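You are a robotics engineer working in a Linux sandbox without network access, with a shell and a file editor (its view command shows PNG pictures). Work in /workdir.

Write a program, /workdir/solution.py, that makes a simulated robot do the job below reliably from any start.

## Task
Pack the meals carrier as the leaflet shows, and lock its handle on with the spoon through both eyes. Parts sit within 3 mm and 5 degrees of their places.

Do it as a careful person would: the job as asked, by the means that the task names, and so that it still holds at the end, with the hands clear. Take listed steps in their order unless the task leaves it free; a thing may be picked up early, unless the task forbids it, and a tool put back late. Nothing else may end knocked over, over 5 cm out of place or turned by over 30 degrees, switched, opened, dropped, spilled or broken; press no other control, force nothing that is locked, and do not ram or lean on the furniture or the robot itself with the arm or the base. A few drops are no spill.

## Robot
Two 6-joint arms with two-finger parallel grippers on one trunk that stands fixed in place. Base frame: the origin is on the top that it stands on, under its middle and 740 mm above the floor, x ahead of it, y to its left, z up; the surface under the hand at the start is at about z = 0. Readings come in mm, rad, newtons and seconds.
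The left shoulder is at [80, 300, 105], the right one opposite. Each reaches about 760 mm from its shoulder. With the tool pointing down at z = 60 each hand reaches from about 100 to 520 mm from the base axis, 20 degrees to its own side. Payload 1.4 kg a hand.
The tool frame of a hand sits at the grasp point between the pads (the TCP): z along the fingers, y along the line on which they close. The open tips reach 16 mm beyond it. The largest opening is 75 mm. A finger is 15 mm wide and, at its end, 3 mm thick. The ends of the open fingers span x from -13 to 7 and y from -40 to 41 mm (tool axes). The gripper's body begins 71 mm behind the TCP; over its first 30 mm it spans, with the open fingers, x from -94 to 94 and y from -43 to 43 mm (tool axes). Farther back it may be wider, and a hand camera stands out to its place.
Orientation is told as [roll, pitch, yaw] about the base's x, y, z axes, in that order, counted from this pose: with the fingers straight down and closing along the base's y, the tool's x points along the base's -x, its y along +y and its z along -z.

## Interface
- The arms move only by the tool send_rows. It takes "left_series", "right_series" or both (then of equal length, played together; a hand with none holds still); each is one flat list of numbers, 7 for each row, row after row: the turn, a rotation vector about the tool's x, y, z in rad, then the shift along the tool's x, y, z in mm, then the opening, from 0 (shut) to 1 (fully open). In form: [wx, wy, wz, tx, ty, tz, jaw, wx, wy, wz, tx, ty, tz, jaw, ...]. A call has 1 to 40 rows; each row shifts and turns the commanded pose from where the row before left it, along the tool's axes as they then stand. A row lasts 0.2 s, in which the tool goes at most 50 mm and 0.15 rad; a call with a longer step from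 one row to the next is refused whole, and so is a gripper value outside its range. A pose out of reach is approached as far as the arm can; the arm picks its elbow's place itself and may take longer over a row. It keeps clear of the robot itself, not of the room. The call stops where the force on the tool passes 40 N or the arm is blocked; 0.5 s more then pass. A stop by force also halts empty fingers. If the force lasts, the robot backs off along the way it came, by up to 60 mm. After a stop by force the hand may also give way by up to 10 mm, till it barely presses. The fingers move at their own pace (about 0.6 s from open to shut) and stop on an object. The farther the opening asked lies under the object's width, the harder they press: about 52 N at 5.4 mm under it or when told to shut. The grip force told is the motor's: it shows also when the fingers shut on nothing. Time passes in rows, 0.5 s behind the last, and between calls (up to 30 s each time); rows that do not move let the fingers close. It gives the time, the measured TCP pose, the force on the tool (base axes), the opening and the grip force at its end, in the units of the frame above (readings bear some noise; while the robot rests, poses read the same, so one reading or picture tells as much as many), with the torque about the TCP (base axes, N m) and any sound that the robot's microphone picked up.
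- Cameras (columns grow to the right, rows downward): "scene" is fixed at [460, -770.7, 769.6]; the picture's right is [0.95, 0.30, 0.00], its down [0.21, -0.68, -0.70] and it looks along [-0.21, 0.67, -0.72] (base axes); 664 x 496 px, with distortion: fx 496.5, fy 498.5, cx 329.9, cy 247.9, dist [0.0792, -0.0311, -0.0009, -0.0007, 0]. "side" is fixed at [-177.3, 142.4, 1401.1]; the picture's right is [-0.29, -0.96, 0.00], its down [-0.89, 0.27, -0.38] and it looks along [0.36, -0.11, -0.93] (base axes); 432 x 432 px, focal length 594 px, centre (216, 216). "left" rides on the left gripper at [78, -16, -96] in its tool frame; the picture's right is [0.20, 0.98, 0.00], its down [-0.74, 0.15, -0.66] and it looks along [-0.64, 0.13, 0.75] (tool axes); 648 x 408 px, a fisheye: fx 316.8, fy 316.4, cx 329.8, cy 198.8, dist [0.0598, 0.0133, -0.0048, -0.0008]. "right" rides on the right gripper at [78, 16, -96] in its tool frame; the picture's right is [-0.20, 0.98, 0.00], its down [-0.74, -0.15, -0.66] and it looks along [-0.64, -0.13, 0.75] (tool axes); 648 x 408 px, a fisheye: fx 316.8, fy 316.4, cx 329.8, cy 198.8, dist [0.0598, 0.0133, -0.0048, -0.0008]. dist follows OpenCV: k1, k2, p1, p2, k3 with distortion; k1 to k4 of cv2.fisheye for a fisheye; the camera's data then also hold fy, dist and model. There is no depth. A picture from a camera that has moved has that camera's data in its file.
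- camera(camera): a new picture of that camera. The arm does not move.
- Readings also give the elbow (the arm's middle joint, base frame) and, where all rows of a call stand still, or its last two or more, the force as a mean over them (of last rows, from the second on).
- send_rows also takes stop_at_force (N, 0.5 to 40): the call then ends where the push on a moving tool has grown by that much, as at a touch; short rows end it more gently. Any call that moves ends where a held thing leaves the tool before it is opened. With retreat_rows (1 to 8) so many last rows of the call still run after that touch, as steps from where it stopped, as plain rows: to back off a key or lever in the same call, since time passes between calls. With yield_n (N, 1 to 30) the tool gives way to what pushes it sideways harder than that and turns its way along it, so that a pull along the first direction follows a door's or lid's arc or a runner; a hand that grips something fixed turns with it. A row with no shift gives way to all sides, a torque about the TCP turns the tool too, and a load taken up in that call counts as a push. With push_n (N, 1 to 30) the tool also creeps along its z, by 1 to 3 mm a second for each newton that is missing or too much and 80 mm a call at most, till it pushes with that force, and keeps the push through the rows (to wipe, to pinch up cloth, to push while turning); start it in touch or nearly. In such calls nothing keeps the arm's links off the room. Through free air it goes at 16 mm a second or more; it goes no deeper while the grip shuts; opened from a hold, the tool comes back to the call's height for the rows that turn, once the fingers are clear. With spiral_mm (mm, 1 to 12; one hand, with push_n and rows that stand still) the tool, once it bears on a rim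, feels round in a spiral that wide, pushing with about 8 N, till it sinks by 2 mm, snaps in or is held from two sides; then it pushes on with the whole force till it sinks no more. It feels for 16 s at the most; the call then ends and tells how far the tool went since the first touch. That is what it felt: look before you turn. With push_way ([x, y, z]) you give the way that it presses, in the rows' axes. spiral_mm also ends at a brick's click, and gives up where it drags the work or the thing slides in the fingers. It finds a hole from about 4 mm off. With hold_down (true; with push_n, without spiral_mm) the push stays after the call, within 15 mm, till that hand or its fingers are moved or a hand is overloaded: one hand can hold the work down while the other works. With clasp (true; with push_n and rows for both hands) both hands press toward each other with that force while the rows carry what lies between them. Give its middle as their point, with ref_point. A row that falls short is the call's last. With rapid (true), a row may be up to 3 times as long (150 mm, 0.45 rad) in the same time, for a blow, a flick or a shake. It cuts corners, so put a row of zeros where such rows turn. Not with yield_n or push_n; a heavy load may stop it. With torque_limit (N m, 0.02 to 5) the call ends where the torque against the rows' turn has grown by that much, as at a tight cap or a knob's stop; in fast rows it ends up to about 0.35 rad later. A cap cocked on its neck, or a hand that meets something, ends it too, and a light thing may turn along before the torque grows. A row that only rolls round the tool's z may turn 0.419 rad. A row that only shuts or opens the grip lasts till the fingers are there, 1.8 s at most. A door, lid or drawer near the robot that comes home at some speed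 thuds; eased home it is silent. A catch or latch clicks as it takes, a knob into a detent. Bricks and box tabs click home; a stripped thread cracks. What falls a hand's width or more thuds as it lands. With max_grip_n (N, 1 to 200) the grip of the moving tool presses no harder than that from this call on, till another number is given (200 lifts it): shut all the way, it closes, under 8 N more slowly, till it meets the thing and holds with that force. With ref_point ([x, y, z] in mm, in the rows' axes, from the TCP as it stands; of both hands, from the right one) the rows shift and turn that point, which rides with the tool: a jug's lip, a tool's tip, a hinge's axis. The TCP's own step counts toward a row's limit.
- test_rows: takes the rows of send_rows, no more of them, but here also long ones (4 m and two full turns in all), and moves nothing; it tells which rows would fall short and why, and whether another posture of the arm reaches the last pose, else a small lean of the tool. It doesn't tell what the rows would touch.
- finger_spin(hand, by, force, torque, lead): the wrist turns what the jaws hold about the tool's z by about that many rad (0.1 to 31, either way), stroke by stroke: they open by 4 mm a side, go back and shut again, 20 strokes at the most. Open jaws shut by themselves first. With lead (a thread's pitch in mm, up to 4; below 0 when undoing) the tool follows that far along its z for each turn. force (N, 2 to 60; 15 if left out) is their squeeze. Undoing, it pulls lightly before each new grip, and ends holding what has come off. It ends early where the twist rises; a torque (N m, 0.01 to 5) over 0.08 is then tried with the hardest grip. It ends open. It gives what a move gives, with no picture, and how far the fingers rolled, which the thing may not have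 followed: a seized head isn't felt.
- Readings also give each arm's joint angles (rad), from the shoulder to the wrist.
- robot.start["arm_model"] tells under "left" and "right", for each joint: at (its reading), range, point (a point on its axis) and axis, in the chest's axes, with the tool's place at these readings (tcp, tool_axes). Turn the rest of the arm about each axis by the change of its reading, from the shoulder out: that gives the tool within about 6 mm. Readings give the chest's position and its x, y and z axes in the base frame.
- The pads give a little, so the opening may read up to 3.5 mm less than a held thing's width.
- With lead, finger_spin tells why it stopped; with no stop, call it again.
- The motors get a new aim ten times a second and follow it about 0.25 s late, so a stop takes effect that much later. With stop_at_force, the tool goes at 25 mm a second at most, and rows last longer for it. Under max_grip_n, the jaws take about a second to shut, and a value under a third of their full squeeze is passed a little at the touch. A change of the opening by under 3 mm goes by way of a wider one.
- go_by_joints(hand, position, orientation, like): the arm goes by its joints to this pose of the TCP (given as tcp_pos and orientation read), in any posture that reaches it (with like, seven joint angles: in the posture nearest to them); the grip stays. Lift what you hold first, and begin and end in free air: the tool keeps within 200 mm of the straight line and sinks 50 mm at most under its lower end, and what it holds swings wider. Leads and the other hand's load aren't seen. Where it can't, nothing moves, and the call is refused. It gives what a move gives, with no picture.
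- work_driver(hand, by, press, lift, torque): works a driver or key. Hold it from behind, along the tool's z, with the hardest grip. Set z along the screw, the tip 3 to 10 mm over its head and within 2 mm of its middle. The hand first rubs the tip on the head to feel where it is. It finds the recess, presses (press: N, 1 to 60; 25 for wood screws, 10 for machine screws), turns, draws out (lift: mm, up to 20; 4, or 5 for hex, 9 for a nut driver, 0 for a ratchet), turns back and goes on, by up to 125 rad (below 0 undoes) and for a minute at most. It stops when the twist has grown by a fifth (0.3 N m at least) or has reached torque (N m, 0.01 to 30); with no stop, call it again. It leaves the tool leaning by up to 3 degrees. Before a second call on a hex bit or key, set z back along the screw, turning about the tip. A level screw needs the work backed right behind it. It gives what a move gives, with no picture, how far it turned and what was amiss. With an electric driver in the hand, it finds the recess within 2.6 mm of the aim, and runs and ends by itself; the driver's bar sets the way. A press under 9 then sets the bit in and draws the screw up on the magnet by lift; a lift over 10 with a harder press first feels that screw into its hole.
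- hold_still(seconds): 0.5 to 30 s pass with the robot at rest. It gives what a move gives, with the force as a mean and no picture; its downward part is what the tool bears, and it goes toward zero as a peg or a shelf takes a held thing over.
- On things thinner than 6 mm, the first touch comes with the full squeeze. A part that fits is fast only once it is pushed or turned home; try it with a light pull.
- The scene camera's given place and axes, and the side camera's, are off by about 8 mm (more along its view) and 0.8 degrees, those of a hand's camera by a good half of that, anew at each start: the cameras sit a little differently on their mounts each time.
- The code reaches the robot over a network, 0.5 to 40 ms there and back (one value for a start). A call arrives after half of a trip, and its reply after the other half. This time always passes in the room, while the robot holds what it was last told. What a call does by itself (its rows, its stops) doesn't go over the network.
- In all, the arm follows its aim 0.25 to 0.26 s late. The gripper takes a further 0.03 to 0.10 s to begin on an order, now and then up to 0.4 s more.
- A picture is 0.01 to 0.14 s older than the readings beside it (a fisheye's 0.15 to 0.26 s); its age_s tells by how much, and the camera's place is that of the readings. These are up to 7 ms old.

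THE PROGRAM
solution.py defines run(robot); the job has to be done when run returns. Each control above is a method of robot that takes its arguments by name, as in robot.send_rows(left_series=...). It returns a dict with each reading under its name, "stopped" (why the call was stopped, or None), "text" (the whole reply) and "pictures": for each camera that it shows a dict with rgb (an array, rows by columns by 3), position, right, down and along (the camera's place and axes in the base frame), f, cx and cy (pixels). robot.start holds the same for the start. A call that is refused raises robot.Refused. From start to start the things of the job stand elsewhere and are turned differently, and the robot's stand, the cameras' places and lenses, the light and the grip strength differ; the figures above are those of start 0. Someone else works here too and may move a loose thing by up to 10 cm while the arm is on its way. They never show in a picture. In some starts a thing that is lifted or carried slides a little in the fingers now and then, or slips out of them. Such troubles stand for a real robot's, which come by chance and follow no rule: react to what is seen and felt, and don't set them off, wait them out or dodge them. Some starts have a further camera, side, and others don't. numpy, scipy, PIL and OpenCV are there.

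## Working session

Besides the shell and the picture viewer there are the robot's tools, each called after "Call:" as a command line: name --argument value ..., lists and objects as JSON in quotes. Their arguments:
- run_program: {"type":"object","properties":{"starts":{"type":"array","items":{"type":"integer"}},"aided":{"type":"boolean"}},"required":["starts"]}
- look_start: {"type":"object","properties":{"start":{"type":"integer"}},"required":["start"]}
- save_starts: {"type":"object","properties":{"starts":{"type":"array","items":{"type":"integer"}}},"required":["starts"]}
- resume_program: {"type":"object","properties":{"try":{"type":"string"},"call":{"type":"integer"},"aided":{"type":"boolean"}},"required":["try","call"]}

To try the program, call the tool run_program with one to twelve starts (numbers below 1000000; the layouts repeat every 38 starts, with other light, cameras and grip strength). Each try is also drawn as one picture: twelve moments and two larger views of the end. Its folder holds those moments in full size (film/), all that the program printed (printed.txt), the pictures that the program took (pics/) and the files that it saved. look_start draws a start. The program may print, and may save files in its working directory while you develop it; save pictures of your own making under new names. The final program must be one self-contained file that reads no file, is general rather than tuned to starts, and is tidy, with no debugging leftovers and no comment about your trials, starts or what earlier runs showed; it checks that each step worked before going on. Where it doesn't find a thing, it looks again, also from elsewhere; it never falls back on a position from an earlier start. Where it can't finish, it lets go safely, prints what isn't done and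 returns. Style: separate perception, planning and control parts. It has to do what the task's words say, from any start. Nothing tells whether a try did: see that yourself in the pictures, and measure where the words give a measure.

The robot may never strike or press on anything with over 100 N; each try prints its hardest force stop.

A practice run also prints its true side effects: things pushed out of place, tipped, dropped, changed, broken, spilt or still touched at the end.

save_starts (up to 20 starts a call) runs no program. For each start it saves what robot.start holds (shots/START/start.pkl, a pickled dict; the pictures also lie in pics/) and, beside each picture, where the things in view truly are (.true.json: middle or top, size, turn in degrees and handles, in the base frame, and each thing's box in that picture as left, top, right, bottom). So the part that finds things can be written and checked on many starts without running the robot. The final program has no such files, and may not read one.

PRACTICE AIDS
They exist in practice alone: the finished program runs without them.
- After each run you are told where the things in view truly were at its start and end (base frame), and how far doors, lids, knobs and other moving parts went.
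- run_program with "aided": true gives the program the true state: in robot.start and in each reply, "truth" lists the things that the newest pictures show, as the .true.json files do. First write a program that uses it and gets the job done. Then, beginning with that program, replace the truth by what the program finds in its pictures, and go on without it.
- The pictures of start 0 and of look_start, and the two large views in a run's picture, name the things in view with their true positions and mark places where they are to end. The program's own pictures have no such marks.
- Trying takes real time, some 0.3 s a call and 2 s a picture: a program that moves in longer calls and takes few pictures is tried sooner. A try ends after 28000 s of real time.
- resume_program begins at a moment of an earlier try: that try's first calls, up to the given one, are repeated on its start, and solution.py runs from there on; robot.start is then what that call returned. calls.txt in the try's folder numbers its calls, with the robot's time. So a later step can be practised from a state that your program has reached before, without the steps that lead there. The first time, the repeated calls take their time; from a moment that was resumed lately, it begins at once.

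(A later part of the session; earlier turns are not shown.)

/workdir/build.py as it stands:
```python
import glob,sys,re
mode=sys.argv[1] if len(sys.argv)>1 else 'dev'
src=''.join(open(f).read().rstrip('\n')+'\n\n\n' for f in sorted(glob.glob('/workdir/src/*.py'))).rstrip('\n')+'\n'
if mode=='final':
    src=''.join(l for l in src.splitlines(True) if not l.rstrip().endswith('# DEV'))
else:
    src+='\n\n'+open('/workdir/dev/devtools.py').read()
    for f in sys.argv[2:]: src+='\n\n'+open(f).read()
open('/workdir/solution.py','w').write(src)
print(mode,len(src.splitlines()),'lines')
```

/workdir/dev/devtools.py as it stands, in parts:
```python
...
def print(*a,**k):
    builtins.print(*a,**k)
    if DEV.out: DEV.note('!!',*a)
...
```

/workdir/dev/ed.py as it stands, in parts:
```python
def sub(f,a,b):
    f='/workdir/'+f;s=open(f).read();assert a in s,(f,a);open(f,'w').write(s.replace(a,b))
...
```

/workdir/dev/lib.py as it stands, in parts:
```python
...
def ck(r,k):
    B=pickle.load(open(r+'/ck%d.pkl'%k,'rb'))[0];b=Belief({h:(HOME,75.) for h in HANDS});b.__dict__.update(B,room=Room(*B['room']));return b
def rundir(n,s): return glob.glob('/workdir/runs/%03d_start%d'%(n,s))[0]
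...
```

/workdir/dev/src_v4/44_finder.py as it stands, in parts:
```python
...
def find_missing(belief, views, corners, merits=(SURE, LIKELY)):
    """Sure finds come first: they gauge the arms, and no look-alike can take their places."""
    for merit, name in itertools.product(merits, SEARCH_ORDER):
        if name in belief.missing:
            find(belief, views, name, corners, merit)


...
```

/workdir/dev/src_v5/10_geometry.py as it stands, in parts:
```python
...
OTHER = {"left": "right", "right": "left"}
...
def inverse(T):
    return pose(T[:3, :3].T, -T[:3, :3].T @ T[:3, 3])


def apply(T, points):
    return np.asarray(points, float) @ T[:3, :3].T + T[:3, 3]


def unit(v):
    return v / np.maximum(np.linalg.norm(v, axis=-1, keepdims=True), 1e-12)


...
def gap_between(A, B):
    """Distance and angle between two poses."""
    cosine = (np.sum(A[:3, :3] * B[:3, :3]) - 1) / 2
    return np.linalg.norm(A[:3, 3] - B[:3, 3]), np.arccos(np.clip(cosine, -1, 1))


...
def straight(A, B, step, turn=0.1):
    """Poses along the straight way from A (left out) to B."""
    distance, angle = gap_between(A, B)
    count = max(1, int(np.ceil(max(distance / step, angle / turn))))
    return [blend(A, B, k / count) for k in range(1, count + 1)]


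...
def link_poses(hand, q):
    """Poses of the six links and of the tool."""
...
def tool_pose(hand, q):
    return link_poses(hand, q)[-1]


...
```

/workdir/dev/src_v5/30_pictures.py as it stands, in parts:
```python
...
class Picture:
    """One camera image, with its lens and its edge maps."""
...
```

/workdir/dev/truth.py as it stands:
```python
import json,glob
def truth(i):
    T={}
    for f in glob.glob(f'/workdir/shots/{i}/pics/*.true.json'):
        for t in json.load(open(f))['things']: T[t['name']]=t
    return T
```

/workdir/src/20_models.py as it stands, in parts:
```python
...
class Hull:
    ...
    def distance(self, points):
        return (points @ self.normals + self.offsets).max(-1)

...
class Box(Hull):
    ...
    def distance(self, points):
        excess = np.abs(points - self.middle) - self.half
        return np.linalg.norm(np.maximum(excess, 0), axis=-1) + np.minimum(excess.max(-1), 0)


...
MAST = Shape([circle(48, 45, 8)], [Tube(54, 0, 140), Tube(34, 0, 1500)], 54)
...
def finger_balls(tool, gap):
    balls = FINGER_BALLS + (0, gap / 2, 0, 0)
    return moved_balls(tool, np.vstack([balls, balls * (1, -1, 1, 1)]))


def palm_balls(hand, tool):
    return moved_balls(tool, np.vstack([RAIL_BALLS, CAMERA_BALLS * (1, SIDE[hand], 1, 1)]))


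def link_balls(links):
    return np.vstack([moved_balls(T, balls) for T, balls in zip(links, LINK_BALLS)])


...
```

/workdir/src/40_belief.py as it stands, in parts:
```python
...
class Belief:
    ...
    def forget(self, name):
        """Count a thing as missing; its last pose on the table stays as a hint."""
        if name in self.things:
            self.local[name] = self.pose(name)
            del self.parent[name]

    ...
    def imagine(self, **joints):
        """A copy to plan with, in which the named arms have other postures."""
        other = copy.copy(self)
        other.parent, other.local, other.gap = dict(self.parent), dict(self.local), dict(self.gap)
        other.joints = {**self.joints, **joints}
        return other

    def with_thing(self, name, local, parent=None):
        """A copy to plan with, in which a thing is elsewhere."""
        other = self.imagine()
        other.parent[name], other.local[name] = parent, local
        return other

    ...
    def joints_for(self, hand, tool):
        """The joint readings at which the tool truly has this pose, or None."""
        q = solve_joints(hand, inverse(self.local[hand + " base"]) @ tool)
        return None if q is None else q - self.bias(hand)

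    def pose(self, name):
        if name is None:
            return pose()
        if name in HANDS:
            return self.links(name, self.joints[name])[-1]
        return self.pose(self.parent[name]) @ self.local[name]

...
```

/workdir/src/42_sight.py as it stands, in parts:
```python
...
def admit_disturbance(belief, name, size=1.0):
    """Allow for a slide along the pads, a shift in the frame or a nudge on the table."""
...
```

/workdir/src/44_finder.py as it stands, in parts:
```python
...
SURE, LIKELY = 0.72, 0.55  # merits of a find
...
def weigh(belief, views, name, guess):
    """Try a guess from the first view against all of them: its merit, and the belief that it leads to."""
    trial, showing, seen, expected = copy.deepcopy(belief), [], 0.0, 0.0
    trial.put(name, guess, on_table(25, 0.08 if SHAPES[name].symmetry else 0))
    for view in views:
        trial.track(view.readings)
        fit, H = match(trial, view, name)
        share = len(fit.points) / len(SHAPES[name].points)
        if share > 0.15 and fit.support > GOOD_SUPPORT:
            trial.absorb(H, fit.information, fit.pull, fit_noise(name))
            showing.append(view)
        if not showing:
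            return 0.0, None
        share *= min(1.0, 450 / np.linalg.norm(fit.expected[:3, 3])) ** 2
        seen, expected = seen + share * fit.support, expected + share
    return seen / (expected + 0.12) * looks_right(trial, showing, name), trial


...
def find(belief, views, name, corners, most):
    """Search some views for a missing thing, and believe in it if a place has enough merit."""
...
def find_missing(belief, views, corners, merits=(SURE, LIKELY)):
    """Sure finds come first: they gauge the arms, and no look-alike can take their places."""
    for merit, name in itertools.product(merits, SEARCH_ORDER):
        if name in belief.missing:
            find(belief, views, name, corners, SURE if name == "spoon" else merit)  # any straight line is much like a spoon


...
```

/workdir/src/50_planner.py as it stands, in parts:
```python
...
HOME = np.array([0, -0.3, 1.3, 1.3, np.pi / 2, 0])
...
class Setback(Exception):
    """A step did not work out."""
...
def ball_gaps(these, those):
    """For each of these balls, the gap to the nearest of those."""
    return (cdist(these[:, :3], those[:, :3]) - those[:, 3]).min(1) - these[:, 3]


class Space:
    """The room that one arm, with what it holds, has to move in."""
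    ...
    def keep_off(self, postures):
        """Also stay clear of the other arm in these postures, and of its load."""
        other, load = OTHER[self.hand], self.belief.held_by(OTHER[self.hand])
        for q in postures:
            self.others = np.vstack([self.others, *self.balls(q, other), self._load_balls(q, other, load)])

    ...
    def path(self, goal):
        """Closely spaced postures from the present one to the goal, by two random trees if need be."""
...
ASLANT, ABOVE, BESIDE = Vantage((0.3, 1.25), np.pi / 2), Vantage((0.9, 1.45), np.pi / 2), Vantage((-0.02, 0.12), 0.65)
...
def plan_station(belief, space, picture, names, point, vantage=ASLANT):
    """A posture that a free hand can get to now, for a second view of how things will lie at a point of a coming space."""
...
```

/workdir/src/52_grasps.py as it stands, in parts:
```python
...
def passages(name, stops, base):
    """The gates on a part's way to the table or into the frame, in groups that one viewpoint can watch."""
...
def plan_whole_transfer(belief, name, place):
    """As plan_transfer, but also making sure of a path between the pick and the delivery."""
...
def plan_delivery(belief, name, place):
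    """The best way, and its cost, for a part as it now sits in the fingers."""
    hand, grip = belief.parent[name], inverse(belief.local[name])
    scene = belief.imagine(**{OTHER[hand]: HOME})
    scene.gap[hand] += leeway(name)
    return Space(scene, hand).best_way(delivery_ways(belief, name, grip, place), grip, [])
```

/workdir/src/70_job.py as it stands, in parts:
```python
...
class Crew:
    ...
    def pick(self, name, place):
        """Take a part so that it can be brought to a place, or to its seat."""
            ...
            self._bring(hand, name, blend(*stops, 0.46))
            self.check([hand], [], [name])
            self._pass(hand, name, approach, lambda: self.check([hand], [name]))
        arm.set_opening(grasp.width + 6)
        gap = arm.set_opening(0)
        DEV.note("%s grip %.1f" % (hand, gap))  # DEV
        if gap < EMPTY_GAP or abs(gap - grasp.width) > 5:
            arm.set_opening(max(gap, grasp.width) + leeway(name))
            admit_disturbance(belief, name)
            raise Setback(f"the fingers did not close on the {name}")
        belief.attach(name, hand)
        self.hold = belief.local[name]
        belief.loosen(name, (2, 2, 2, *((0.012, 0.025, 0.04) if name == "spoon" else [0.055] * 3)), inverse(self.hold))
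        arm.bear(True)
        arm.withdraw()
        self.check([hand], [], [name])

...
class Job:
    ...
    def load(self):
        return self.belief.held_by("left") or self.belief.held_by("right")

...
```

View /workdir/dev/a.png

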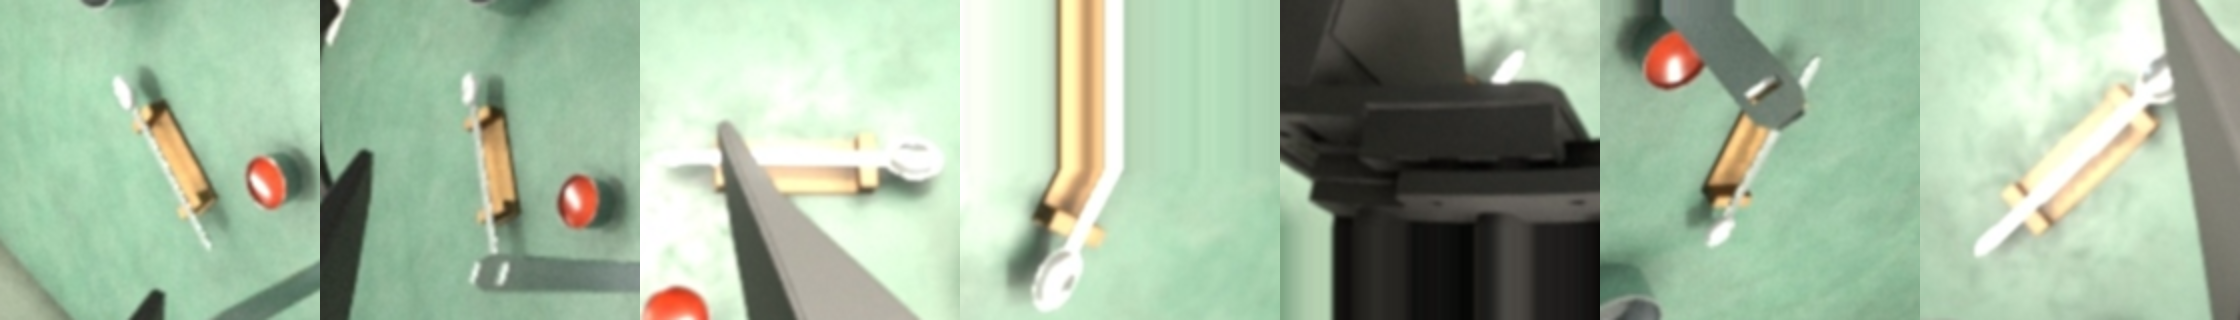

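```bash
cd /workdir && export OMP_NUM_THREADS=1 OPENBLAS_NUM_THREADS=1; cat > dev/t.py <<'E'
exec(open('/workdir/dev/ed.py').read())
sub('src/44_finder.py','''            find(belief, views, name, corners, SURE if name == "spoon" else merit)  # any straight line is much like a spoon''','''            find(belief, views, name, corners, merit)''')
sub('src/44_finder.py','''    return seen / (expected + 0.12) * looks_right''','''    if name == "spoon" and ("rest" in trial.missing or gap_between(trial.pose("rest"), trial.pose(name))[0] > 20):
        seen *= 0.78  # any straight line is much like a spoon
    return seen / (expected + 0.12) * looks_right''')
sub('src/70_job.py','''            admit_disturbance(belief, name)
            raise Setback(f"the fingers did not''','''            admit_disturbance(belief, name)
            if belief.parent[name] is None:
                belief.forget(name)
            raise Setback(f"the fingers did not''')
E
python dev/t.py; cat > dev/t.py <<'E'
exec(open('/workdir/dev/lib.py').read())
# offline: stations for the spoon
lens=Picture(pickle.load(open('/workdir/shots/0/start.pkl','rb'))['pictures']['left'])
for st in (77,78,81,83,84,86,87,88,98,99)[int(sys.argv[1])::2]:
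    r=rundir(20,st);k=0
    while ck(r,k).parent.get('handle')!='frame': k+=1
    b=ck(r,k);b.tried=[];t=time.time();tr=plan_whole_transfer(b,'spoon',None);h=tr.pick.hand;grip=tr.pick.grasp.grip
    hold=inverse(tr.pick.way[-1]@grip)@b.pose('spoon');grip=inverse(hold)
    b=b.with_thing('spoon',hold,h);b.gap[h]=27;way,c=plan_delivery(b,'spoon',None)
    postures=[b.joints_for(h,T@grip) for a,e in zip(way[:1]+way,way) for T in straight(a,e,35)]
    b=b.imagine(**{h:postures[0],OTHER[h]:HOME});stops=[inverse(b.pose('frame'))@T for T in way];out=[]
    for gates in passages('spoon',stops,'frame'):
        T=b.pose('frame')@gates[0].pose;sp=Space(b.imagine(**{h:b.joints_for(h,T@grip)}),OTHER[h]);sp.keep_off(postures);pt=apply(T,gates[-1].point)
        for v in (ABOVE,BESIDE):
            q=plan_station(b,sp,lens,['spoon','frame'],pt,v);e=b.pose('frame')[:3,:3].T@(b.imagine(**{OTHER[h]:q}).pose(OTHER[h]+' camera')[:3,3]-pt)
            n=len(Space(sp.belief.imagine(**{OTHER[h]:b.joints[OTHER[h]]}),OTHER[h]).path(q));b=b.imagine(**{OTHER[h]:q})
            out.append('d%.0f el%.0f az%.0f n%d'%(np.linalg.norm(e),np.degrees(np.arcsin(unit(e)[2])),np.degrees(np.arctan(abs(e[0]/e[1]))),n))
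    print(st,h,'%.1f'%tr.cost,'lean %.0f askew %.0f'%(np.degrees(np.arcsin(-grip[0,2])),np.degrees(np.arcsin(grip[0,1]))),out,'%.0fs'%(time.time()-t),flush=True)
E
python dev/t.py 0 & python dev/t.py 1; wait
```

```text
77 right 0.6 lean 28 askew 0 ['d209 el57 az23 n17', 'd204 el1 az1 n22', 'd140 el78 az85 n28', 'd181 el2 az0 n20'] 5s
78 right 0.7 lean 28 askew 0 ['d252 el78 az87 n18', 'd172 el5 az13 n40', 'd164 el76 az75 n26', 'd164 el30 az60 n26'] 7s
81 right 1.0 lean 36 askew 0 ['d191 el73 az73 n21', 'd191 el1 az11 n32', 'd233 el83 az50 n27', 'd194 el6 az8 n22'] 5s
83 right 2.9 lean 19 askew -7 ['d240 el53 az29 n18', 'd223 el3 az16 n15', 'd200 el83 az57 n34', 'd180 el6 az4 n17'] 8s
84 right 1.5 lean 28 askew -0 ['d276 el73 az17 n13', 'd225 el6 az22 n23', 'd150 el79 az27 n27', 'd157 el4 az13 n21'] 8s
87 right 2.8 lean 19 askew -7 ['d223 el61 az86 n15', 'd218 el3 az11 n37', 'd138 el80 az40 n43', 'd178 el4 az3 n30'] 6s
86 right 5.1 lean 19 askew -14 ['d263 el65 az21 n18', 'd226 el-1 az18 n28', 'd203 el62 az79 n40', 'd196 el6 az4 n19'] 9s
98 right 5.3 lean 18 askew -14 ['d225 el57 az38 n34', 'd208 el6 az1 n23', 'd189 el56 az20 n24', 'd200 el1 az0 n16'] 5s
88 right 6.4 lean 10 askew -14 ['d243 el54 az31 n29', 'd230 el4 az18 n15', 'd190 el75 az50 n25', 'd215 el6 az4 n23'] 4s
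99 right 4.7 lean 19 askew -14 ['d266 el58 az13 n37', 'd220 el6 az20 n16', 'd208 el52 az18 n13', 'd276 el7 az33 n24'] 6s
```

```bash
cd /workdir && python build.py dev && df -h /workdir | tail -1 && du -sh runs
```

```text
dev 2385 lines
/dev/vda        252G  5.4G   76G   7% /
3.7G	runs
```

Call:
run_program --starts '[124,126,136,137,148,116,127,128,132,133,138,139]' --aided true

```text
start 124: the program ran to its end; ended at 801 s after 630 calls; force stops 0; side effects: none; picture: runs/023_start124/film.png
truly, at the start (base frame, mm): carrier frame middle [384.0, -160.0, 110.0], turned 22.0 degrees; boiled rice tin middle [163.0, 65.0, 24.0], turned 61.0 degrees; dal tin middle [214.0, -354.0, 24.0], turned 124.0 degrees; chicken curry tin middle [193.0, 271.0, 24.0], turned 136.0 degrees; empty tin middle [357.0, -551.0, 24.0], turned -6.0 degrees; pickle cup middle [250.0, -91.0, 14.0], turned 34.0 degrees; carrier lid middle [433.0, 187.0, 12.0], turned 37.0 degrees; carrier handle middle [443.0, 12.0, 30.0], turned -91.0 degrees; locking spoon middle [348.0, -355.0, 24.0], turned -87.0 degrees; spoon rest middle [348.0, -353.0, 12.0], turned -87.0 degrees; leaflet middle [608.0, -124.0, 133.0], turned -90.0 degrees
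truly, at the end (base frame, mm): carrier frame middle [299.0, 119.0, 110.0], turned 66.0 degrees; boiled rice tin middle [300.0, 120.0, 29.0], turned 7.0 degrees; dal tin middle [299.0, 120.0, 71.0], turned -126.0 degrees; chicken curry tin middle [299.0, 120.0, 113.0], turned 173.0 degrees; empty tin middle [300.0, 120.0, 155.0], turned 70.0 degrees; pickle cup middle [300.0, 120.0, 149.0], turned 79.0 degrees; carrier lid middle [300.0, 119.0, 185.0], turned 53.0 degrees; carrier handle middle [300.0, 118.0, 227.0], turned -114.0 degrees; locking spoon middle [292.0, 101.0, 201.0], turned -114.0 degrees; spoon rest middle [348.0, -353.0, 12.0], turned -87.0 degrees; leaflet middle [608.0, -124.0, 133.0], turned -90.0 degrees
The carrier is packed and locked.
END t=801 real 1493 cpu 168 pics 154 calls 630

start 126: the program ran to its end; ended at 809 s after 618 calls; force stops 0; side effects: none; picture: runs/023_start126/film.png
truly, at the start (base frame, mm): carrier frame middle [271.0, -154.0, 110.0], turned 160.0 degrees; boiled rice tin middle [133.0, 44.0, 24.0], turned 95.0 degrees; dal tin middle [198.0, -382.0, 24.0], turned -167.0 degrees; chicken curry tin middle [167.0, 187.0, 24.0], turned -18.0 degrees; empty tin middle [287.0, -558.0, 24.0], turned -174.0 degrees; pickle cup middle [310.0, -304.0, 14.0], turned 64.0 degrees; carrier lid middle [463.0, 223.0, 12.0], turned 86.0 degrees; carrier handle middle [351.0, 70.0, 30.0], turned 42.0 degrees; locking spoon middle [409.0, -387.0, 24.0], turned -81.0 degrees; spoon rest middle [409.0, -385.0, 12.0], turned -81.0 degrees; leaflet middle [617.0, -194.0, 133.0], turned -95.0 degrees
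truly, at the end (base frame, mm): carrier frame middle [430.0, -60.0, 110.0], turned -127.0 degrees; boiled rice tin middle [431.0, -60.0, 29.0], turned -44.0 degrees; dal tin middle [430.0, -61.0, 71.0], turned -44.0 degrees; chicken curry tin middle [431.0, -61.0, 113.0], turned -74.0 degrees; empty tin middle [430.0, -60.0, 155.0], turned -91.0 degrees; pickle cup middle [432.0, -59.0, 149.0], turned 138.0 degrees; carrier lid middle [431.0, -60.0, 185.0], turned 60.0 degrees; carrier handle middle [430.0, -59.0, 227.0], turned 53.0 degrees; locking spoon middle [418.0, -75.0, 201.0], turned -127.0 degrees; spoon rest middle [409.0, -385.0, 12.0], turned -81.0 degrees; leaflet middle [617.0, -194.0, 133.0], turned -95.0 degrees
REPLY t=357.3 None {'right hand out of reach, approached as far as the arm can': "row 1 (row 1: the arm would meet the robot's body; short by 6.0 mm and 0.0 rad)"}
Setback: the right arm stopped: right hand out of reach, approached as far as the arm can
The carrier is packed and locked.
END t=809 real 1524 cpu 192 pics 146 calls 618

start 136: the program ran to its end; ended at 988 s after 808 calls; force stops 0; side effects: none; picture: runs/023_start136/film.png
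truly, at the start (base frame, mm): carrier frame middle [281.0, 83.0, 110.0], turned -43.0 degrees; boiled rice tin middle [256.0, 244.0, 24.0], turned -75.0 degrees; dal tin middle [155.0, -108.0, 24.0], turned 69.0 degrees; chicken curry tin middle [240.0, 403.0, 24.0], turned -159.0 degrees; empty tin middle [211.0, -334.0, 24.0], turned 137.0 degrees; pickle cup middle [303.0, -202.0, 14.0], turned 40.0 degrees; carrier lid middle [460.0, 428.0, 12.0], turned 1.0 degrees; carrier handle middle [433.0, 264.0, 30.0], turned -69.0 degrees; locking spoon middle [441.0, -211.0, 24.0], turned -63.0 degrees; spoon rest middle [440.0, -209.0, 12.0], turned -63.0 degrees; leaflet middle [628.0, 6.0, 133.0], turned -92.0 degrees; dough roll middle [170.0, -640.0, 37.0], turned -90.0 degrees; steel saucer middle [170.0, -640.0, 6.0], turned -90.0 degrees
truly, at the end (base frame, mm): carrier frame middle [369.0, 70.0, 110.0], turned -109.0 degrees; boiled rice tin middle [370.0, 71.0, 29.0], turned -153.0 degrees; dal tin middle [371.0, 70.0, 71.0], turned 90.0 degrees; chicken curry tin middle [371.0, 70.0, 113.0], turned 70.0 degrees; empty tin middle [370.0, 71.0, 155.0], turned -143.0 degrees; pickle cup middle [370.0, 70.0, 149.0], turned 91.0 degrees; carrier lid middle [370.0, 70.0, 185.0], turned -38.0 degrees; carrier handle middle [369.0, 70.0, 227.0], turned -109.0 degrees; locking spoon middle [363.0, 52.0, 201.0], turned -109.0 degrees; spoon rest middle [440.0, -209.0, 12.0], turned -63.0 degrees
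Setback: the frame does not show where it should be
REPLY t=278.4 None {'right hand out of reach, approached as far as the arm can': 'row 1 (row 1: the arm would meet the other arm; short by 13.0 mm and 0.0 rad)'}
Setback: the right arm stopped: right hand out of reach, approached as far as the arm can
Setback: the right hand does not come into line
Setback: the right hand does not come into line
REPLY t=797.0 stopped in row 2 (left hand): the held thing left the tool; the commanded pose is now the measured one {'stopped in row 2 (left hand)': 'the held thing left the tool; the commanded pose is now the measured one'}
Setback: the left arm stopped: stopped in row 2 (left hand): the held thing left the tool; the commanded pose is now the measured one
The carrier is packed and locked.
END t=988 real 1674 cpu 199 pics 201 calls 808

start 137: the program ran to its end; ended at 953 s after 717 calls; force stops 0; side effects: none; picture: runs/023_start137/film.png
truly, at the start (base frame, mm): carrier frame middle [150.0, -6.0, 110.0], turned 21.0 degrees; boiled rice tin middle [241.0, 154.0, 24.0], turned -87.0 degrees; dal tin middle [177.0, -197.0, 24.0], turned 74.0 degrees; chicken curry tin middle [254.0, 284.0, 24.0], turned -175.0 degrees; empty tin middle [222.0, -358.0, 24.0], turned -43.0 degrees; pickle cup middle [326.0, 44.0, 14.0], turned -41.0 degrees; carrier lid middle [395.0, 440.0, 12.0], turned -140.0 degrees; carrier handle middle [427.0, -73.0, 30.0], turned -14.0 degrees; locking spoon middle [415.0, -247.0, 24.0], turned -64.0 degrees; spoon rest middle [414.0, -245.0, 12.0], turned -64.0 degrees; leaflet middle [624.0, -98.0, 133.0], turned -91.0 degrees
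truly, at the end (base frame, mm): carrier frame middle [221.0, 120.0, 110.0], turned 60.0 degrees; boiled rice tin middle [221.0, 120.0, 29.0], turned 8.0 degrees; dal tin middle [221.0, 121.0, 71.0], turned 56.0 degrees; chicken curry tin middle [221.0, 121.0, 113.0], turned 35.0 degrees; empty tin middle [221.0, 121.0, 155.0], turned -1.0 degrees; pickle cup middle [221.0, 120.0, 149.0], turned 50.0 degrees; carrier lid middle [221.0, 121.0, 185.0], turned 170.0 degrees; carrier handle middle [222.0, 121.0, 227.0], turned 61.0 degrees; locking spoon middle [212.0, 103.0, 201.0], turned -120.0 degrees; spoon rest middle [414.0, -245.0, 12.0], turned -64.0 degrees; leaflet middle [624.0, -98.0, 133.0], turned -91.0 degrees
REPLY t=431.4 stopped in row 2 (left hand): the held thing left the tool; the commanded pose is now the measured one {'stopped in row 2 (left hand)': 'the held thing left the tool; the commanded pose is now the measured one'}
Setback: the left arm stopped: stopped in row 2 (left hand): the held thing left the tool; the commanded pose is now the measured one
The carrier is packed and locked.
END t=953 real 1661 cpu 231 pics 173 calls 717

start 148: the program ran to its end; ended at 811 s after 631 calls; force stops 0; side effects: none; picture: runs/023_start148/film.png
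truly, at the start (base frame, mm): carrier frame middle [185.0, 80.0, 110.0], turned -108.0 degrees; boiled rice tin middle [228.0, 246.0, 24.0], turned -99.0 degrees; dal tin middle [328.0, -79.0, 24.0], turned 88.0 degrees; chicken curry tin middle [290.0, 428.0, 24.0], turned 137.0 degrees; empty tin middle [151.0, -112.0, 24.0], turned 9.0 degrees; pickle cup middle [331.0, 40.0, 14.0], turned -150.0 degrees; carrier lid middle [585.0, 441.0, 12.0], turned 101.0 degrees; carrier handle middle [419.0, 218.0, 30.0], turned -74.0 degrees; locking spoon middle [380.0, -251.0, 24.0], turned -66.0 degrees; spoon rest middle [380.0, -249.0, 12.0], turned -66.0 degrees; leaflet middle [632.0, 127.0, 133.0], turned -97.0 degrees; dough roll middle [170.0, -640.0, 37.0], turned -90.0 degrees; steel saucer middle [170.0, -640.0, 6.0], turned -90.0 degrees
truly, at the end (base frame, mm): carrier frame middle [185.0, 80.0, 110.0], turned -108.0 degrees; boiled rice tin middle [185.0, 80.0, 29.0], turned -68.0 degrees; dal tin middle [185.0, 80.0, 71.0], turned 120.0 degrees; chicken curry tin middle [185.0, 80.0, 113.0], turned -21.0 degrees; empty tin middle [184.0, 80.0, 155.0], turned 1.0 degrees; pickle cup middle [185.0, 80.0, 149.0], turned 155.0 degrees; carrier lid middle [185.0, 81.0, 185.0], turned -17.0 degrees; carrier handle middle [186.0, 79.0, 227.0], turned -108.0 degrees; locking spoon middle [180.0, 61.0, 201.0], turned -108.0 degrees; spoon rest middle [380.0, -249.0, 12.0], turned -66.0 degrees; leaflet middle [632.0, 127.0, 133.0], turned -97.0 degrees
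Setback: no free path for the left arm
Setback: no free path for the left arm
Setback: no free path for the left arm
Setback: the cup does not show where it should be
The carrier is packed and locked.
END t=811 real 1460 cpu 168 pics 149 calls 631

start 116: the program ran to its end; ended at 871 s after 688 calls; force stops 0; side effects: none; picture: runs/023_start116/film.png
truly, at the start (base frame, mm): carrier frame middle [273.0, 127.0, 110.0], turned -177.0 degrees; boiled rice tin middle [289.0, 277.0, 24.0], turned -86.0 degrees; dal tin middle [132.0, -43.0, 24.0], turned -157.0 degrees; chicken curry tin middle [418.0, 299.0, 24.0], turned 6.0 degrees; empty tin middle [293.0, -207.0, 24.0], turned -86.0 degrees; pickle cup middle [301.0, -69.0, 14.0], turned -142.0 degrees; carrier lid middle [352.0, 544.0, 12.0], turned 22.0 degrees; carrier handle middle [441.0, 145.0, 30.0], turned -74.0 degrees; locking spoon middle [434.0, -180.0, 24.0], turned -96.0 degrees; spoon rest middle [435.0, -178.0, 12.0], turned -96.0 degrees; leaflet middle [650.0, 38.0, 133.0], turned -88.0 degrees
truly, at the end (base frame, mm): carrier frame middle [182.0, 130.0, 110.0], turned -100.0 degrees; boiled rice tin middle [182.0, 130.0, 29.0], turned -6.0 degrees; dal tin middle [181.0, 130.0, 71.0], turned -136.0 degrees; chicken curry tin middle [182.0, 130.0, 113.0], turned -66.0 degrees; empty tin middle [181.0, 130.0, 155.0], turned -34.0 degrees; pickle cup middle [181.0, 130.0, 149.0], turned -111.0 degrees; carrier lid middle [181.0, 129.0, 185.0], turned -89.0 degrees; carrier handle middle [182.0, 129.0, 227.0], turned -100.0 degrees; locking spoon middle [178.0, 112.0, 201.0], turned -100.0 degrees; spoon rest middle [435.0, -178.0, 12.0], turned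 -96.0 degrees
REPLY t=340.5 stopped in row 2 (left hand): the held thing left the tool; the commanded pose is now the measured one {'stopped in row 2 (left hand)': 'the held thing left the tool; the commanded pose is now the measured one'}
Setback: the left arm stopped: stopped in row 2 (left hand): the held thing left the tool; the commanded pose is now the measured one
The carrier is packed and locked.
END t=871 real 1586 cpu 171 pics 171 calls 688

start 127: the program ran to its end; ended at 816 s after 623 calls; force stops 0; side effects: none; picture: runs/023_start127/film.png
truly, at the start (base frame, mm): carrier frame middle [437.0, -89.0, 110.0], turned 92.0 degrees; boiled rice tin middle [248.0, 134.0, 24.0], turned 114.0 degrees; dal tin middle [236.0, -51.0, 24.0], turned 153.0 degrees; chicken curry tin middle [240.0, 329.0, 24.0], turned 153.0 degrees; empty tin middle [321.0, -436.0, 24.0], turned -139.0 degrees; pickle cup middle [180.0, -187.0, 14.0], turned 125.0 degrees; carrier lid middle [420.0, 305.0, 12.0], turned -145.0 degrees; carrier handle middle [444.0, 126.0, 30.0], turned -97.0 degrees; locking spoon middle [459.0, -302.0, 24.0], turned -87.0 degrees; spoon rest middle [459.0, -300.0, 12.0], turned -87.0 degrees; leaflet middle [647.0, -90.0, 133.0], turned -96.0 degrees
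truly, at the end (base frame, mm): carrier frame middle [392.0, -40.0, 110.0], turned 44.0 degrees; boiled rice tin middle [393.0, -39.0, 29.0], turned 150.0 degrees; dal tin middle [393.0, -40.0, 71.0], turned 147.0 degrees; chicken curry tin middle [393.0, -40.0, 113.0], turned 18.0 degrees; empty tin middle [393.0, -39.0, 155.0], turned -75.0 degrees; pickle cup middle [393.0, -39.0, 149.0], turned 159.0 degrees; carrier lid middle [392.0, -39.0, 185.0], turned 169.0 degrees; carrier handle middle [392.0, -40.0, 227.0], turned -136.0 degrees; locking spoon middle [378.0, -52.0, 201.0], turned -136.0 degrees; spoon rest middle [459.0, -300.0, 12.0], turned -87.0 degrees
The carrier is packed and locked.
END t=816 real 1430 cpu 158 pics 150 calls 623

start 128: the program ran to its end; ended at 891 s after 691 calls; force stops 0; side effects: none; picture: runs/023_start128/film.png
truly, at the start (base frame, mm): carrier frame middle [234.0, -7.0, 110.0], turned 157.0 degrees; boiled rice tin middle [229.0, 199.0, 24.0], turned -87.0 degrees; dal tin middle [214.0, -203.0, 24.0], turned -121.0 degrees; chicken curry tin middle [187.0, 340.0, 24.0], turned -70.0 degrees; empty tin middle [339.0, -428.0, 24.0], turned -38.0 degrees; pickle cup middle [402.0, 40.0, 14.0], turned -30.0 degrees; carrier lid middle [336.0, 348.0, 12.0], turned -7.0 degrees; carrier handle middle [370.0, 171.0, 30.0], turned -104.0 degrees; locking spoon middle [450.0, -272.0, 24.0], turned -90.0 degrees; spoon rest middle [450.0, -270.0, 12.0], turned -90.0 degrees; leaflet middle [614.0, -49.0, 133.0], turned -81.0 degrees
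truly, at the end (base frame, mm): carrier frame middle [241.0, 42.0, 110.0], turned -112.0 degrees; boiled rice tin middle [242.0, 41.0, 29.0], turned -137.0 degrees; dal tin middle [242.0, 42.0, 71.0], turned -122.0 degrees; chicken curry tin middle [242.0, 42.0, 113.0], turned 128.0 degrees; empty tin middle [241.0, 42.0, 155.0], turned 60.0 degrees; pickle cup middle [241.0, 43.0, 149.0], turned -12.0 degrees; carrier lid middle [242.0, 42.0, 185.0], turned -39.0 degrees; carrier handle middle [241.0, 41.0, 227.0], turned -113.0 degrees; locking spoon middle [235.0, 26.0, 201.0], turned -113.0 degrees; spoon rest middle [450.0, -270.0, 12.0], turned -90.0 degrees
Setback: the spoon does not sit right
The carrier is packed and locked.
END t=891 real 1612 cpu 182 pics 172 calls 691

start 132: the program ran to its end; ended at 1577 s after 772 calls; force stops 0; side effects: none; picture: runs/023_start132/film.png
truly, at the start (base frame, mm): carrier frame middle [219.0, -2.0, 110.0], turned 32.0 degrees; boiled rice tin middle [224.0, 165.0, 24.0], turned -94.0 degrees; dal tin middle [267.0, -205.0, 24.0], turned -136.0 degrees; chicken curry tin middle [266.0, 330.0, 24.0], turned -43.0 degrees; empty tin middle [355.0, -400.0, 24.0], turned -178.0 degrees; pickle cup middle [396.0, -140.0, 14.0], turned 117.0 degrees; carrier lid middle [445.0, 379.0, 12.0], turned 27.0 degrees; carrier handle middle [426.0, 54.0, 30.0], turned -136.0 degrees; locking spoon middle [486.0, -214.0, 24.0], turned -91.0 degrees; spoon rest middle [486.0, -212.0, 12.0], turned -91.0 degrees; leaflet middle [636.0, -2.0, 133.0], turned -90.0 degrees
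truly, at the end (base frame, mm): carrier frame middle [395.0, 209.0, 110.0], turned 62.0 degrees; boiled rice tin middle [396.0, 209.0, 29.0], turned -102.0 degrees; dal tin middle [397.0, 209.0, 71.0], turned -45.0 degrees; chicken curry tin middle [397.0, 208.0, 113.0], turned -2.0 degrees; empty tin middle [495.0, -114.0, 36.0], turned -49.0 degrees; pickle cup middle [386.0, -145.0, 14.0], turned 116.0 degrees; carrier lid middle [445.0, 379.0, 12.0], turned 27.0 degrees; carrier handle middle [426.0, 54.0, 30.0], turned -136.0 degrees; locking spoon middle [499.0, -213.0, 16.0], turned -111.0 degrees; spoon rest middle [487.0, -213.0, 12.0], turned -91.0 degrees
REPLY t=194.4 None {'left hand out of reach, approached as far as the arm can': "row 1 (row 1: the arm would meet the robot's body; short by 8.0 mm and 0.0 rad)"}
Setback: the left arm stopped: left hand out of reach, approached as far as the arm can
REPLY t=449.1 stopped in row 2 (right hand): the held thing left the tool; the commanded pose is now the measured one {'stopped in row 2 (right hand)': 'the held thing left the tool; the commanded pose is now the measured one'}
Setback: the right arm stopped: stopped in row 2 (right hand): the held thing left the tool; the commanded pose is now the measured one
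REPLY t=529.4 stopped in row 9 (left hand): the held thing left the tool; the commanded pose is now the measured one {'stopped in row 9 (left hand)': 'the held thing left the tool; the commanded pose is now the measured one'}
Setback: the left arm stopped: stopped in row 9 (left hand): the held thing left the tool; the commanded pose is now the measured one
Setback: not found: empty tin
Setback: not found: empty tin
Setback: not found: empty tin
Setback: not found: empty tin
Setback: not found: empty tin
Setback: not found: empty tin
Setback: not found: empty tin
Setback: not found: empty tin
Not packed: empty tin, cup, lid, handle, spoon
END t=1577 real 2278 cpu 480 pics 267 calls 772

start 133: the program ran to its end; ended at 1105 s after 783 calls; force stops 0; side effects: none; picture: runs/023_start133/film.png
truly, at the start (base frame, mm): carrier frame middle [229.0, 165.0, 110.0], turned 13.0 degrees; boiled rice tin middle [273.0, 333.0, 24.0], turned 97.0 degrees; dal tin middle [85.0, 111.0, 24.0], turned -85.0 degrees; chicken curry tin middle [188.0, 487.0, 24.0], turned -166.0 degrees; empty tin middle [291.0, -9.0, 24.0], turned 34.0 degrees; pickle cup middle [395.0, 118.0, 14.0], turned 57.0 degrees; carrier lid middle [538.0, 494.0, 12.0], turned -43.0 degrees; carrier handle middle [411.0, 275.0, 30.0], turned -107.0 degrees; locking spoon middle [440.0, -122.0, 24.0], turned -102.0 degrees; spoon rest middle [440.0, -120.0, 12.0], turned -102.0 degrees; leaflet middle [623.0, 165.0, 133.0], turned -99.0 degrees; dough roll middle [170.0, -540.0, 37.0], turned -90.0 degrees; steel saucer middle [170.0, -540.0, 6.0], turned -90.0 degrees
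truly, at the end (base frame, mm): carrier frame middle [250.0, 159.0, 110.0], turned 87.0 degrees; boiled rice tin middle [250.0, 158.0, 29.0], turned 154.0 degrees; dal tin middle [249.0, 159.0, 71.0], turned -48.0 degrees; chicken curry tin middle [250.0, 159.0, 113.0], turned 71.0 degrees; empty tin middle [251.0, 159.0, 155.0], turned 31.0 degrees; pickle cup middle [252.0, 159.0, 149.0], turned 115.0 degrees; carrier lid middle [251.0, 159.0, 185.0], turned -75.0 degrees; carrier handle middle [251.0, 158.0, 227.0], turned -92.0 degrees; locking spoon middle [250.0, 141.0, 201.0], turned -92.0 degrees; spoon rest middle [440.0, -120.0, 12.0], turned -102.0 degrees; leaflet middle [623.0, 165.0, 133.0], turned -99.0 degrees; dough roll middle [170.0, -540.0, 37.0], turned -90.0 degrees; steel saucer middle [170.0, -540.0, 6.0], turned -90.0 degrees
Setback: the right hand does not come into line
The carrier is packed and locked.
END t=1105 real 1805 cpu 180 pics 192 calls 783

start 138: the program ran to its end; ended at 801 s after 641 calls; force stops 0; side effects: none; picture: runs/023_start138/film.png
truly, at the start (base frame, mm): carrier frame middle [232.0, -46.0, 110.0], turned -71.0 degrees; boiled rice tin middle [285.0, 164.0, 24.0], turned 97.0 degrees; dal tin middle [262.0, -196.0, 24.0], turned -82.0 degrees; chicken curry tin middle [270.0, 346.0, 24.0], turned -176.0 degrees; empty tin middle [186.0, -360.0, 24.0], turned 3.0 degrees; pickle cup middle [398.0, -132.0, 14.0], turned 111.0 degrees; carrier lid middle [439.0, 370.0, 12.0], turned -127.0 degrees; carrier handle middle [416.0, 151.0, 30.0], turned -79.0 degrees; locking spoon middle [384.0, -323.0, 24.0], turned -89.0 degrees; spoon rest middle [383.0, -321.0, 12.0], turned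 -89.0 degrees; leaflet middle [588.0, -41.0, 133.0], turned -90.0 degrees
truly, at the end (base frame, mm): carrier frame middle [350.0, 31.0, 110.0], turned -126.0 degrees; boiled rice tin middle [351.0, 32.0, 29.0], turned 50.0 degrees; dal tin middle [351.0, 31.0, 71.0], turned -38.0 degrees; chicken curry tin middle [351.0, 31.0, 113.0], turned 60.0 degrees; empty tin middle [350.0, 30.0, 155.0], turned 107.0 degrees; pickle cup middle [350.0, 31.0, 149.0], turned 145.0 degrees; carrier lid middle [350.0, 31.0, 185.0], turned -172.0 degrees; carrier handle middle [350.0, 31.0, 227.0], turned -126.0 degrees; locking spoon middle [338.0, 17.0, 201.0], turned -126.0 degrees; spoon rest middle [383.0, -321.0, 12.0], turned -89.0 degrees; leaflet middle [588.0, -41.0, 133.0], turned -90.0 degrees
The carrier is packed and locked.
END t=801 real 1466 cpu 159 pics 159 calls 641

start 139: the program ran to its end; ended at 1114 s after 888 calls; force stops 0; side effects: none; picture: runs/023_start139/film.png
truly, at the start (base frame, mm): carrier frame middle [226.0, 5.0, 110.0], turned -133.0 degrees; boiled rice tin middle [209.0, 172.0, 24.0], turned -70.0 degrees; dal tin middle [344.0, -154.0, 24.0], turned 3.0 degrees; chicken curry tin middle [277.0, 384.0, 24.0], turned -163.0 degrees; empty tin middle [339.0, -407.0, 24.0], turned 113.0 degrees; pickle cup middle [191.0, -344.0, 14.0], turned 96.0 degrees; carrier lid middle [498.0, 342.0, 12.0], turned -162.0 degrees; carrier handle middle [420.0, 146.0, 30.0], turned -117.0 degrees; locking spoon middle [452.0, -199.0, 24.0], turned -102.0 degrees; spoon rest middle [453.0, -197.0, 12.0], turned -102.0 degrees; leaflet middle [628.0, -67.0, 133.0], turned -98.0 degrees
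truly, at the end (base frame, mm): carrier frame middle [282.0, 50.0, 110.0], turned -117.0 degrees; boiled rice tin middle [282.0, 50.0, 29.0], turned -6.0 degrees; dal tin middle [283.0, 49.0, 71.0], turned 47.0 degrees; chicken curry tin middle [283.0, 49.0, 113.0], turned 82.0 degrees; empty tin middle [282.0, 49.0, 155.0], turned -153.0 degrees; pickle cup middle [282.0, 51.0, 149.0], turned -140.0 degrees; carrier lid middle [282.0, 49.0, 185.0], turned 162.0 degrees; carrier handle middle [283.0, 49.0, 227.0], turned -117.0 degrees; locking spoon middle [273.0, 32.0, 201.0], turned -116.0 degrees; spoon rest middle [453.0, -197.0, 12.0], turned -102.0 degrees
REPLY t=189.3 None {'left hand out of reach, approached as far as the arm can': "row 1 (row 1: the arm would meet the robot's body; short by 8.0 mm and 0.017 rad)"}
Setback: the left arm stopped: left hand out of reach, approached as far as the arm can
Setback: the spoon does not sit right
The carrier is packed and locked.
END t=1114 real 1814 cpu 211 pics 220 calls 888
```

```bash
cd /workdir; W=140 dev/tr 23 132 430 660 1 | grep -v "== ck" | grep "empty\|!!\|ERR\|grip\|FOUND\|cost" | cut -c1-140; python -c "
import cv2,numpy as np,glob
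fs=sorted(glob.glob('runs/023_start132/film/*'));print(fs)
cv2.imwrite('dev/a.png',cv2.imread(fs[-1]))"
```

```text
 433 #70 r empty tin n149 sup 0.89 z1.3 d 1.7/0.3 W[357.1 -402.6 -0.2 | 0.1 0.0 y0.0] 
 437 #71 r empty tin n143 sup 0.91 z0.6 d 0.5/0.0 W[357.4 -402.5 0.0 | 0.0 0.0 y0.0] 
 441 #72 r empty tin n127 sup 0.84 z1.6 d 1.5/0.1 W[357.6 -401.4 0.1 | 0.0 0.0 y0.0] 
 444 right grip 2.0
 449 !! REPLY t=449.1 stopped in row 2 (right hand): the held thing left the tool; the commanded pose is now the measured one {'stopped in r
 449 !! Setback: the right arm stopped: stopped in row 2 (right hand): the held thing left the tool; the commanded pose is now the measured 
 452 FOUND frame(392,208,62)~3 rice (392,208,-7)~3 dal t(393,208,92)~4 curry(394,207,42)~3 empty(361,-386,0)~3 cup(395,-141,0)~1 lid(440,379
 452 ERRAND empty tin [360.0 -260.6 0.0 | 0.0 0.0 y0.0]
 457 #75 r empty tin n151 sup 0.92 z0.9 d 0.9/0.2 W[361.4 -386.5 -0.0 | 0.1 0.0 y-0.0] 
 461 #76 r empty tin n142 sup 0.96 z0.8 d 0.7/0.1 W[361.3 -386.5 0.0 | 0.0 0.0 y0.0] 
 465 #77 r empty tin n128 sup 0.84 z1.4 d 1.2/0.1 W[361.3 -387.1 0.0 | 0.1 -0.0 y0.0] 
 468 right grip 2.3
 474 #78 r empty tin n113 sup 0.87 z0.7 d 1.7/1.4 W[359.9 -387.5 79.6 | 0.1 1.0 y0.9] 
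 474 cost 0.0
 477 #79 r empty tin n113 sup 0.83 z0.2 d 0.1/0.0 W[355.8 -262.2 75.0 | 0.9 0.0 y-9.7] 
 487 #81 r empty tin n111 sup 0.84 z0.2 d 0.1/0.1 W[359.7 -260.5 8.4 | -0.1 0.2 y-10.1] 
 489 #83 r empty tin n112 sup 0.82 z0.9 d 0.2/0.2 W[360.1 -259.7 0.1 | 0.1 0.1 y-9.9] 
 499 #85 r empty tin n150 sup 0.90 z0.7 d 1.2/0.1 W[360.4 -258.7 0.1 | 0.0 0.0 y-9.8] 
 499 ERRAND empty tin seat
 509 #87 l empty tin n86 sup 0.83 z0.7 d 0.9/0.1 W[360.5 -259.4 -0.0 | 0.0 -0.0 y-9.8] 
 513 #88 l empty tin n144 sup 0.79 z1.2 d 0.6/0.2 W[360.5 -259.5 0.1 | 0.1 -0.1 y-9.8] 
 517 #89 l empty tin n60 sup 0.80 z0.6 d 0.9/0.1 W[360.4 -259.2 0.1 | 0.0 -0.0 y-9.8] 
 520 left grip 3.2
 527 #90 l empty tin n56 sup 0.82 z1.1 d 1.6/2.6 W[359.4 -258.1 81.7 | 0.5 2.1 y-11.3] 
 527 cost 0.1
 529 !! REPLY t=529.4 stopped in row 9 (left hand): the held thing left the tool; the commanded pose is now the measured one {'stopped in ro
 529 !! Setback: the left arm stopped: stopped in row 9 (left hand): the held thing left the tool; the commanded pose is now the measured on
 644 FOUND frame(392,208,62)~3 rice (392,208,-7)~3 dal t(393,208,92)~4 curry(394,207,42)~3 cup(395,-141,0)~11 lid(440,379,0)~4 handl(424,53,
 644 !! Setback: not found: empty tin
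['runs/023_start132/film/00_0s.png', 'runs/023_start132/film/01_45s.png', 'runs/023_start132/film/02_117s.png', 'runs/023_start132/film/03_151s.png', 'runs/023_start132/film/04_264s.png', 'runs/023_start132/film/05_365s.png', 'runs/023_start132/film/06_509s.png', 'runs/023_start132/film/07_710s.png', 'runs/023_start132/film/08_985s.png', 'runs/023_start132/film/09_1159s.png', 'runs/023_start132/film/10_1366s.png', 'runs/023_start132/film/11_1577s.png']
```

```bash
cd /workdir && export OMP_NUM_THREADS=1 OPENBLAS_NUM_THREADS=1; cat > dev/t.py <<'E'
exec(open('/workdir/dev/lib.py').read())
for st,t in ((126,357.3),(136,278.4),(132,194.4),(139,189.3)):
    r=rundir(23,st);L=pickle.load(open(r+'/log.pkl','rb'))[0];k=min(range(len(L)),key=lambda k:abs(L[k][0]-t));_,h,aim,q,f,gap,load=L[k]
    o=next(x for x in L[k::-1] if x[1]!=h);T=tool_pose(h,aim)
    print(st,h,load,'aim',aim,'q',q,'tcp',T[:3,3],'gap',gap)
    links=link_poses(h,aim);F,P,K=finger_balls(T,gap),palm_balls(h,T),link_balls(links)
    ol=link_poses(o[1],o[3]);O=np.vstack([finger_balls(ol[-1],o[5]),palm_balls(o[1],ol[-1]),link_balls(ol)])
    for n,B in (('finger',F),('palm',P),('link',K[4:])):
        d=MAST.distance(B[:,:3])-B[:,3];e=ball_gaps(B,O);g=ball_gaps(B,K[:12])
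        print('   ',n,'mast %.0f'%d.min(),B[d.argmin()].round(),'other %.0f'%e.min(),B[e.argmin()].round(),'self %.0f'%g.min(),B[g.argmin()].round(), K[:12][ball_gaps(K[:12],B).argmin()].round())
E
python dev/t.py
```

```text
126 right None aim [ 1.46  0.35  1.84  0.11  1.47 -0.08] q [ 1.45  0.34  1.81  0.15  1.46 -0.08] tcp [102.28 192.49  68.4 ] gap 29.9
    finger mast 97 [ 76. 144. 114.  12.] other 46 [ 85. 207.  65.   2.] self 210 [ 76. 161. 133.  12.] [ 91. -27. 310.  36.]
    palm mast 27 [87. 56. 74. 22.] other 66 [ 67. 191. 186.   9.] self 171 [104. 116. 149.   8.] [ 91. -27. 310.  36.]
    link mast 25 [ 91. -27. 310.  36.] other 91 [104. 142. 172.  32.] self -96 [  72. -191.  353.   48.] [  72. -191.  353.   48.]
136 right rice tin aim [1.15 0.29 1.6  0.49 1.85 0.25] q [1.19 0.31 1.59 0.55 1.87 0.3 ] tcp [287.86 123.55 138.99] gap 3.6
    finger mast 203 [244. 102. 186.  12.] other 44 [281. 140. 240.  12.] self 198 [276.  94. 205.  12.] [168. -57. 366.  36.]
    palm mast 107 [178.  41. 150.  22.] other 27 [264. 154. 255.   9.] self 161 [234.  74. 223.   8.] [168. -57. 366.  36.]
    link mast 108 [168. -57. 366.  36.] other 35 [245. 116. 341.  36.] self -96 [  99. -213.  358.   48.] [  99. -213.  358.   48.]
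132 left None aim [ 0.9  -0.7   2.7   0.78  2.21  0.91] q [ 0.88 -0.7   2.67  0.8   2.2   0.89] tcp [212.71 223.66  37.83] gap 29.8
    finger mast 190 [176. 187.  87.  12.] other 434 [176. 187.  87.  12.] self 43 [168. 241.  91.  12.] [ 72. 284. 105.  50.]
    palm mast 126 [ 83. 184.  59.  22.] other 413 [ 83. 184.  59.  22.] self 38 [162. 248. 103.   9.] [ 72. 284. 105.  50.]
    link mast 158 [164. 170. 207.  36.] other 384 [184. 144. 220.  36.] self -96 [-33. 417. 307.  48.] [-33. 417. 307.  48.]
139 left None aim [ 1.23 -0.73  2.73  0.5   2.03  0.52] q [ 1.24 -0.74  2.69  0.54  2.04  0.53] tcp [177.73 128.68  46.19] gap 29.9
    finger mast 113 [126. 128.  95.  12.] other 346 [180.  95. 135.  12.] self 76 [154. 175.  96.  12.] [ 67. 281. 105.  50.]
    palm mast 107 [117. 123. 107.   9.] other 347 [165.  93. 162.   9.] self 35 [ 53. 184.  62.  22.] [ 67. 281. 105.  50.]
    link mast 99 [127. 111. 244.  36.] other 349 [127. 111. 244.  36.] self -96 [  8. 447. 301.  48.] [  8. 447. 301.  48.]
```

View /workdir/dev/a.png

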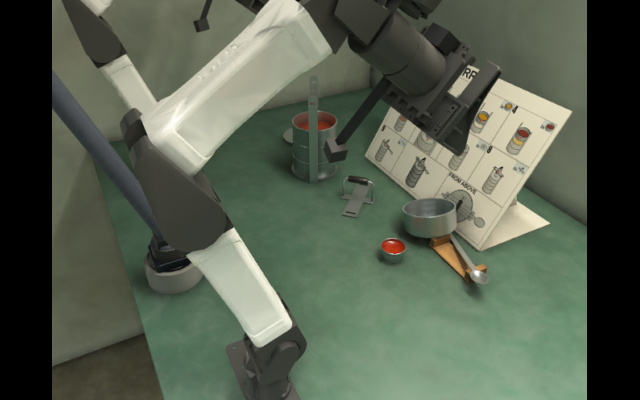

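```bash
cd /workdir && f(){ echo "== $1"; W=${5:-110} dev/tr 23 $1 $2 $3 ${4:-0} | grep -v "== ck"; }; grep -n "!!" runs/023_start{148,136,133,128,139}/trace.txt | grep -v "END\|REPLY\|packed" | cut -c10-100
```

```text
start148/trace.txt:281: 271 !! Setback: no free path for the left arm
start148/trace.txt:285: 276 !! Setback: no free path for the left arm
start148/trace.txt:289: 280 !! Setback: no free path for the left arm
start148/trace.txt:483: 448 !! Setback: the cup does not show where it should be
start136/trace.txt:103: 122 !! Setback: the frame does not show where it should be
start136/trace.txt:200: 278 !! Setback: the right arm stopped: right hand out of reach, app
start136/trace.txt:319: 371 !! Setback: the right hand does not come into line
start136/trace.txt:383: 411 !! Setback: the right hand does not come into line
start136/trace.txt:900: 797 !! Setback: the left arm stopped: stopped in row 2 (left hand):
start133/trace.txt:963: 895 !! Setback: the right hand does not come into line
start128/trace.txt:1000: 869 !! Setback: the spoon does not sit right
start139/trace.txt:185: 189 !! Setback: the left arm stopped: left hand out of reach, appro
start139/trace.txt:1054: 929 !! Setback: the spoon does not sit right
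```

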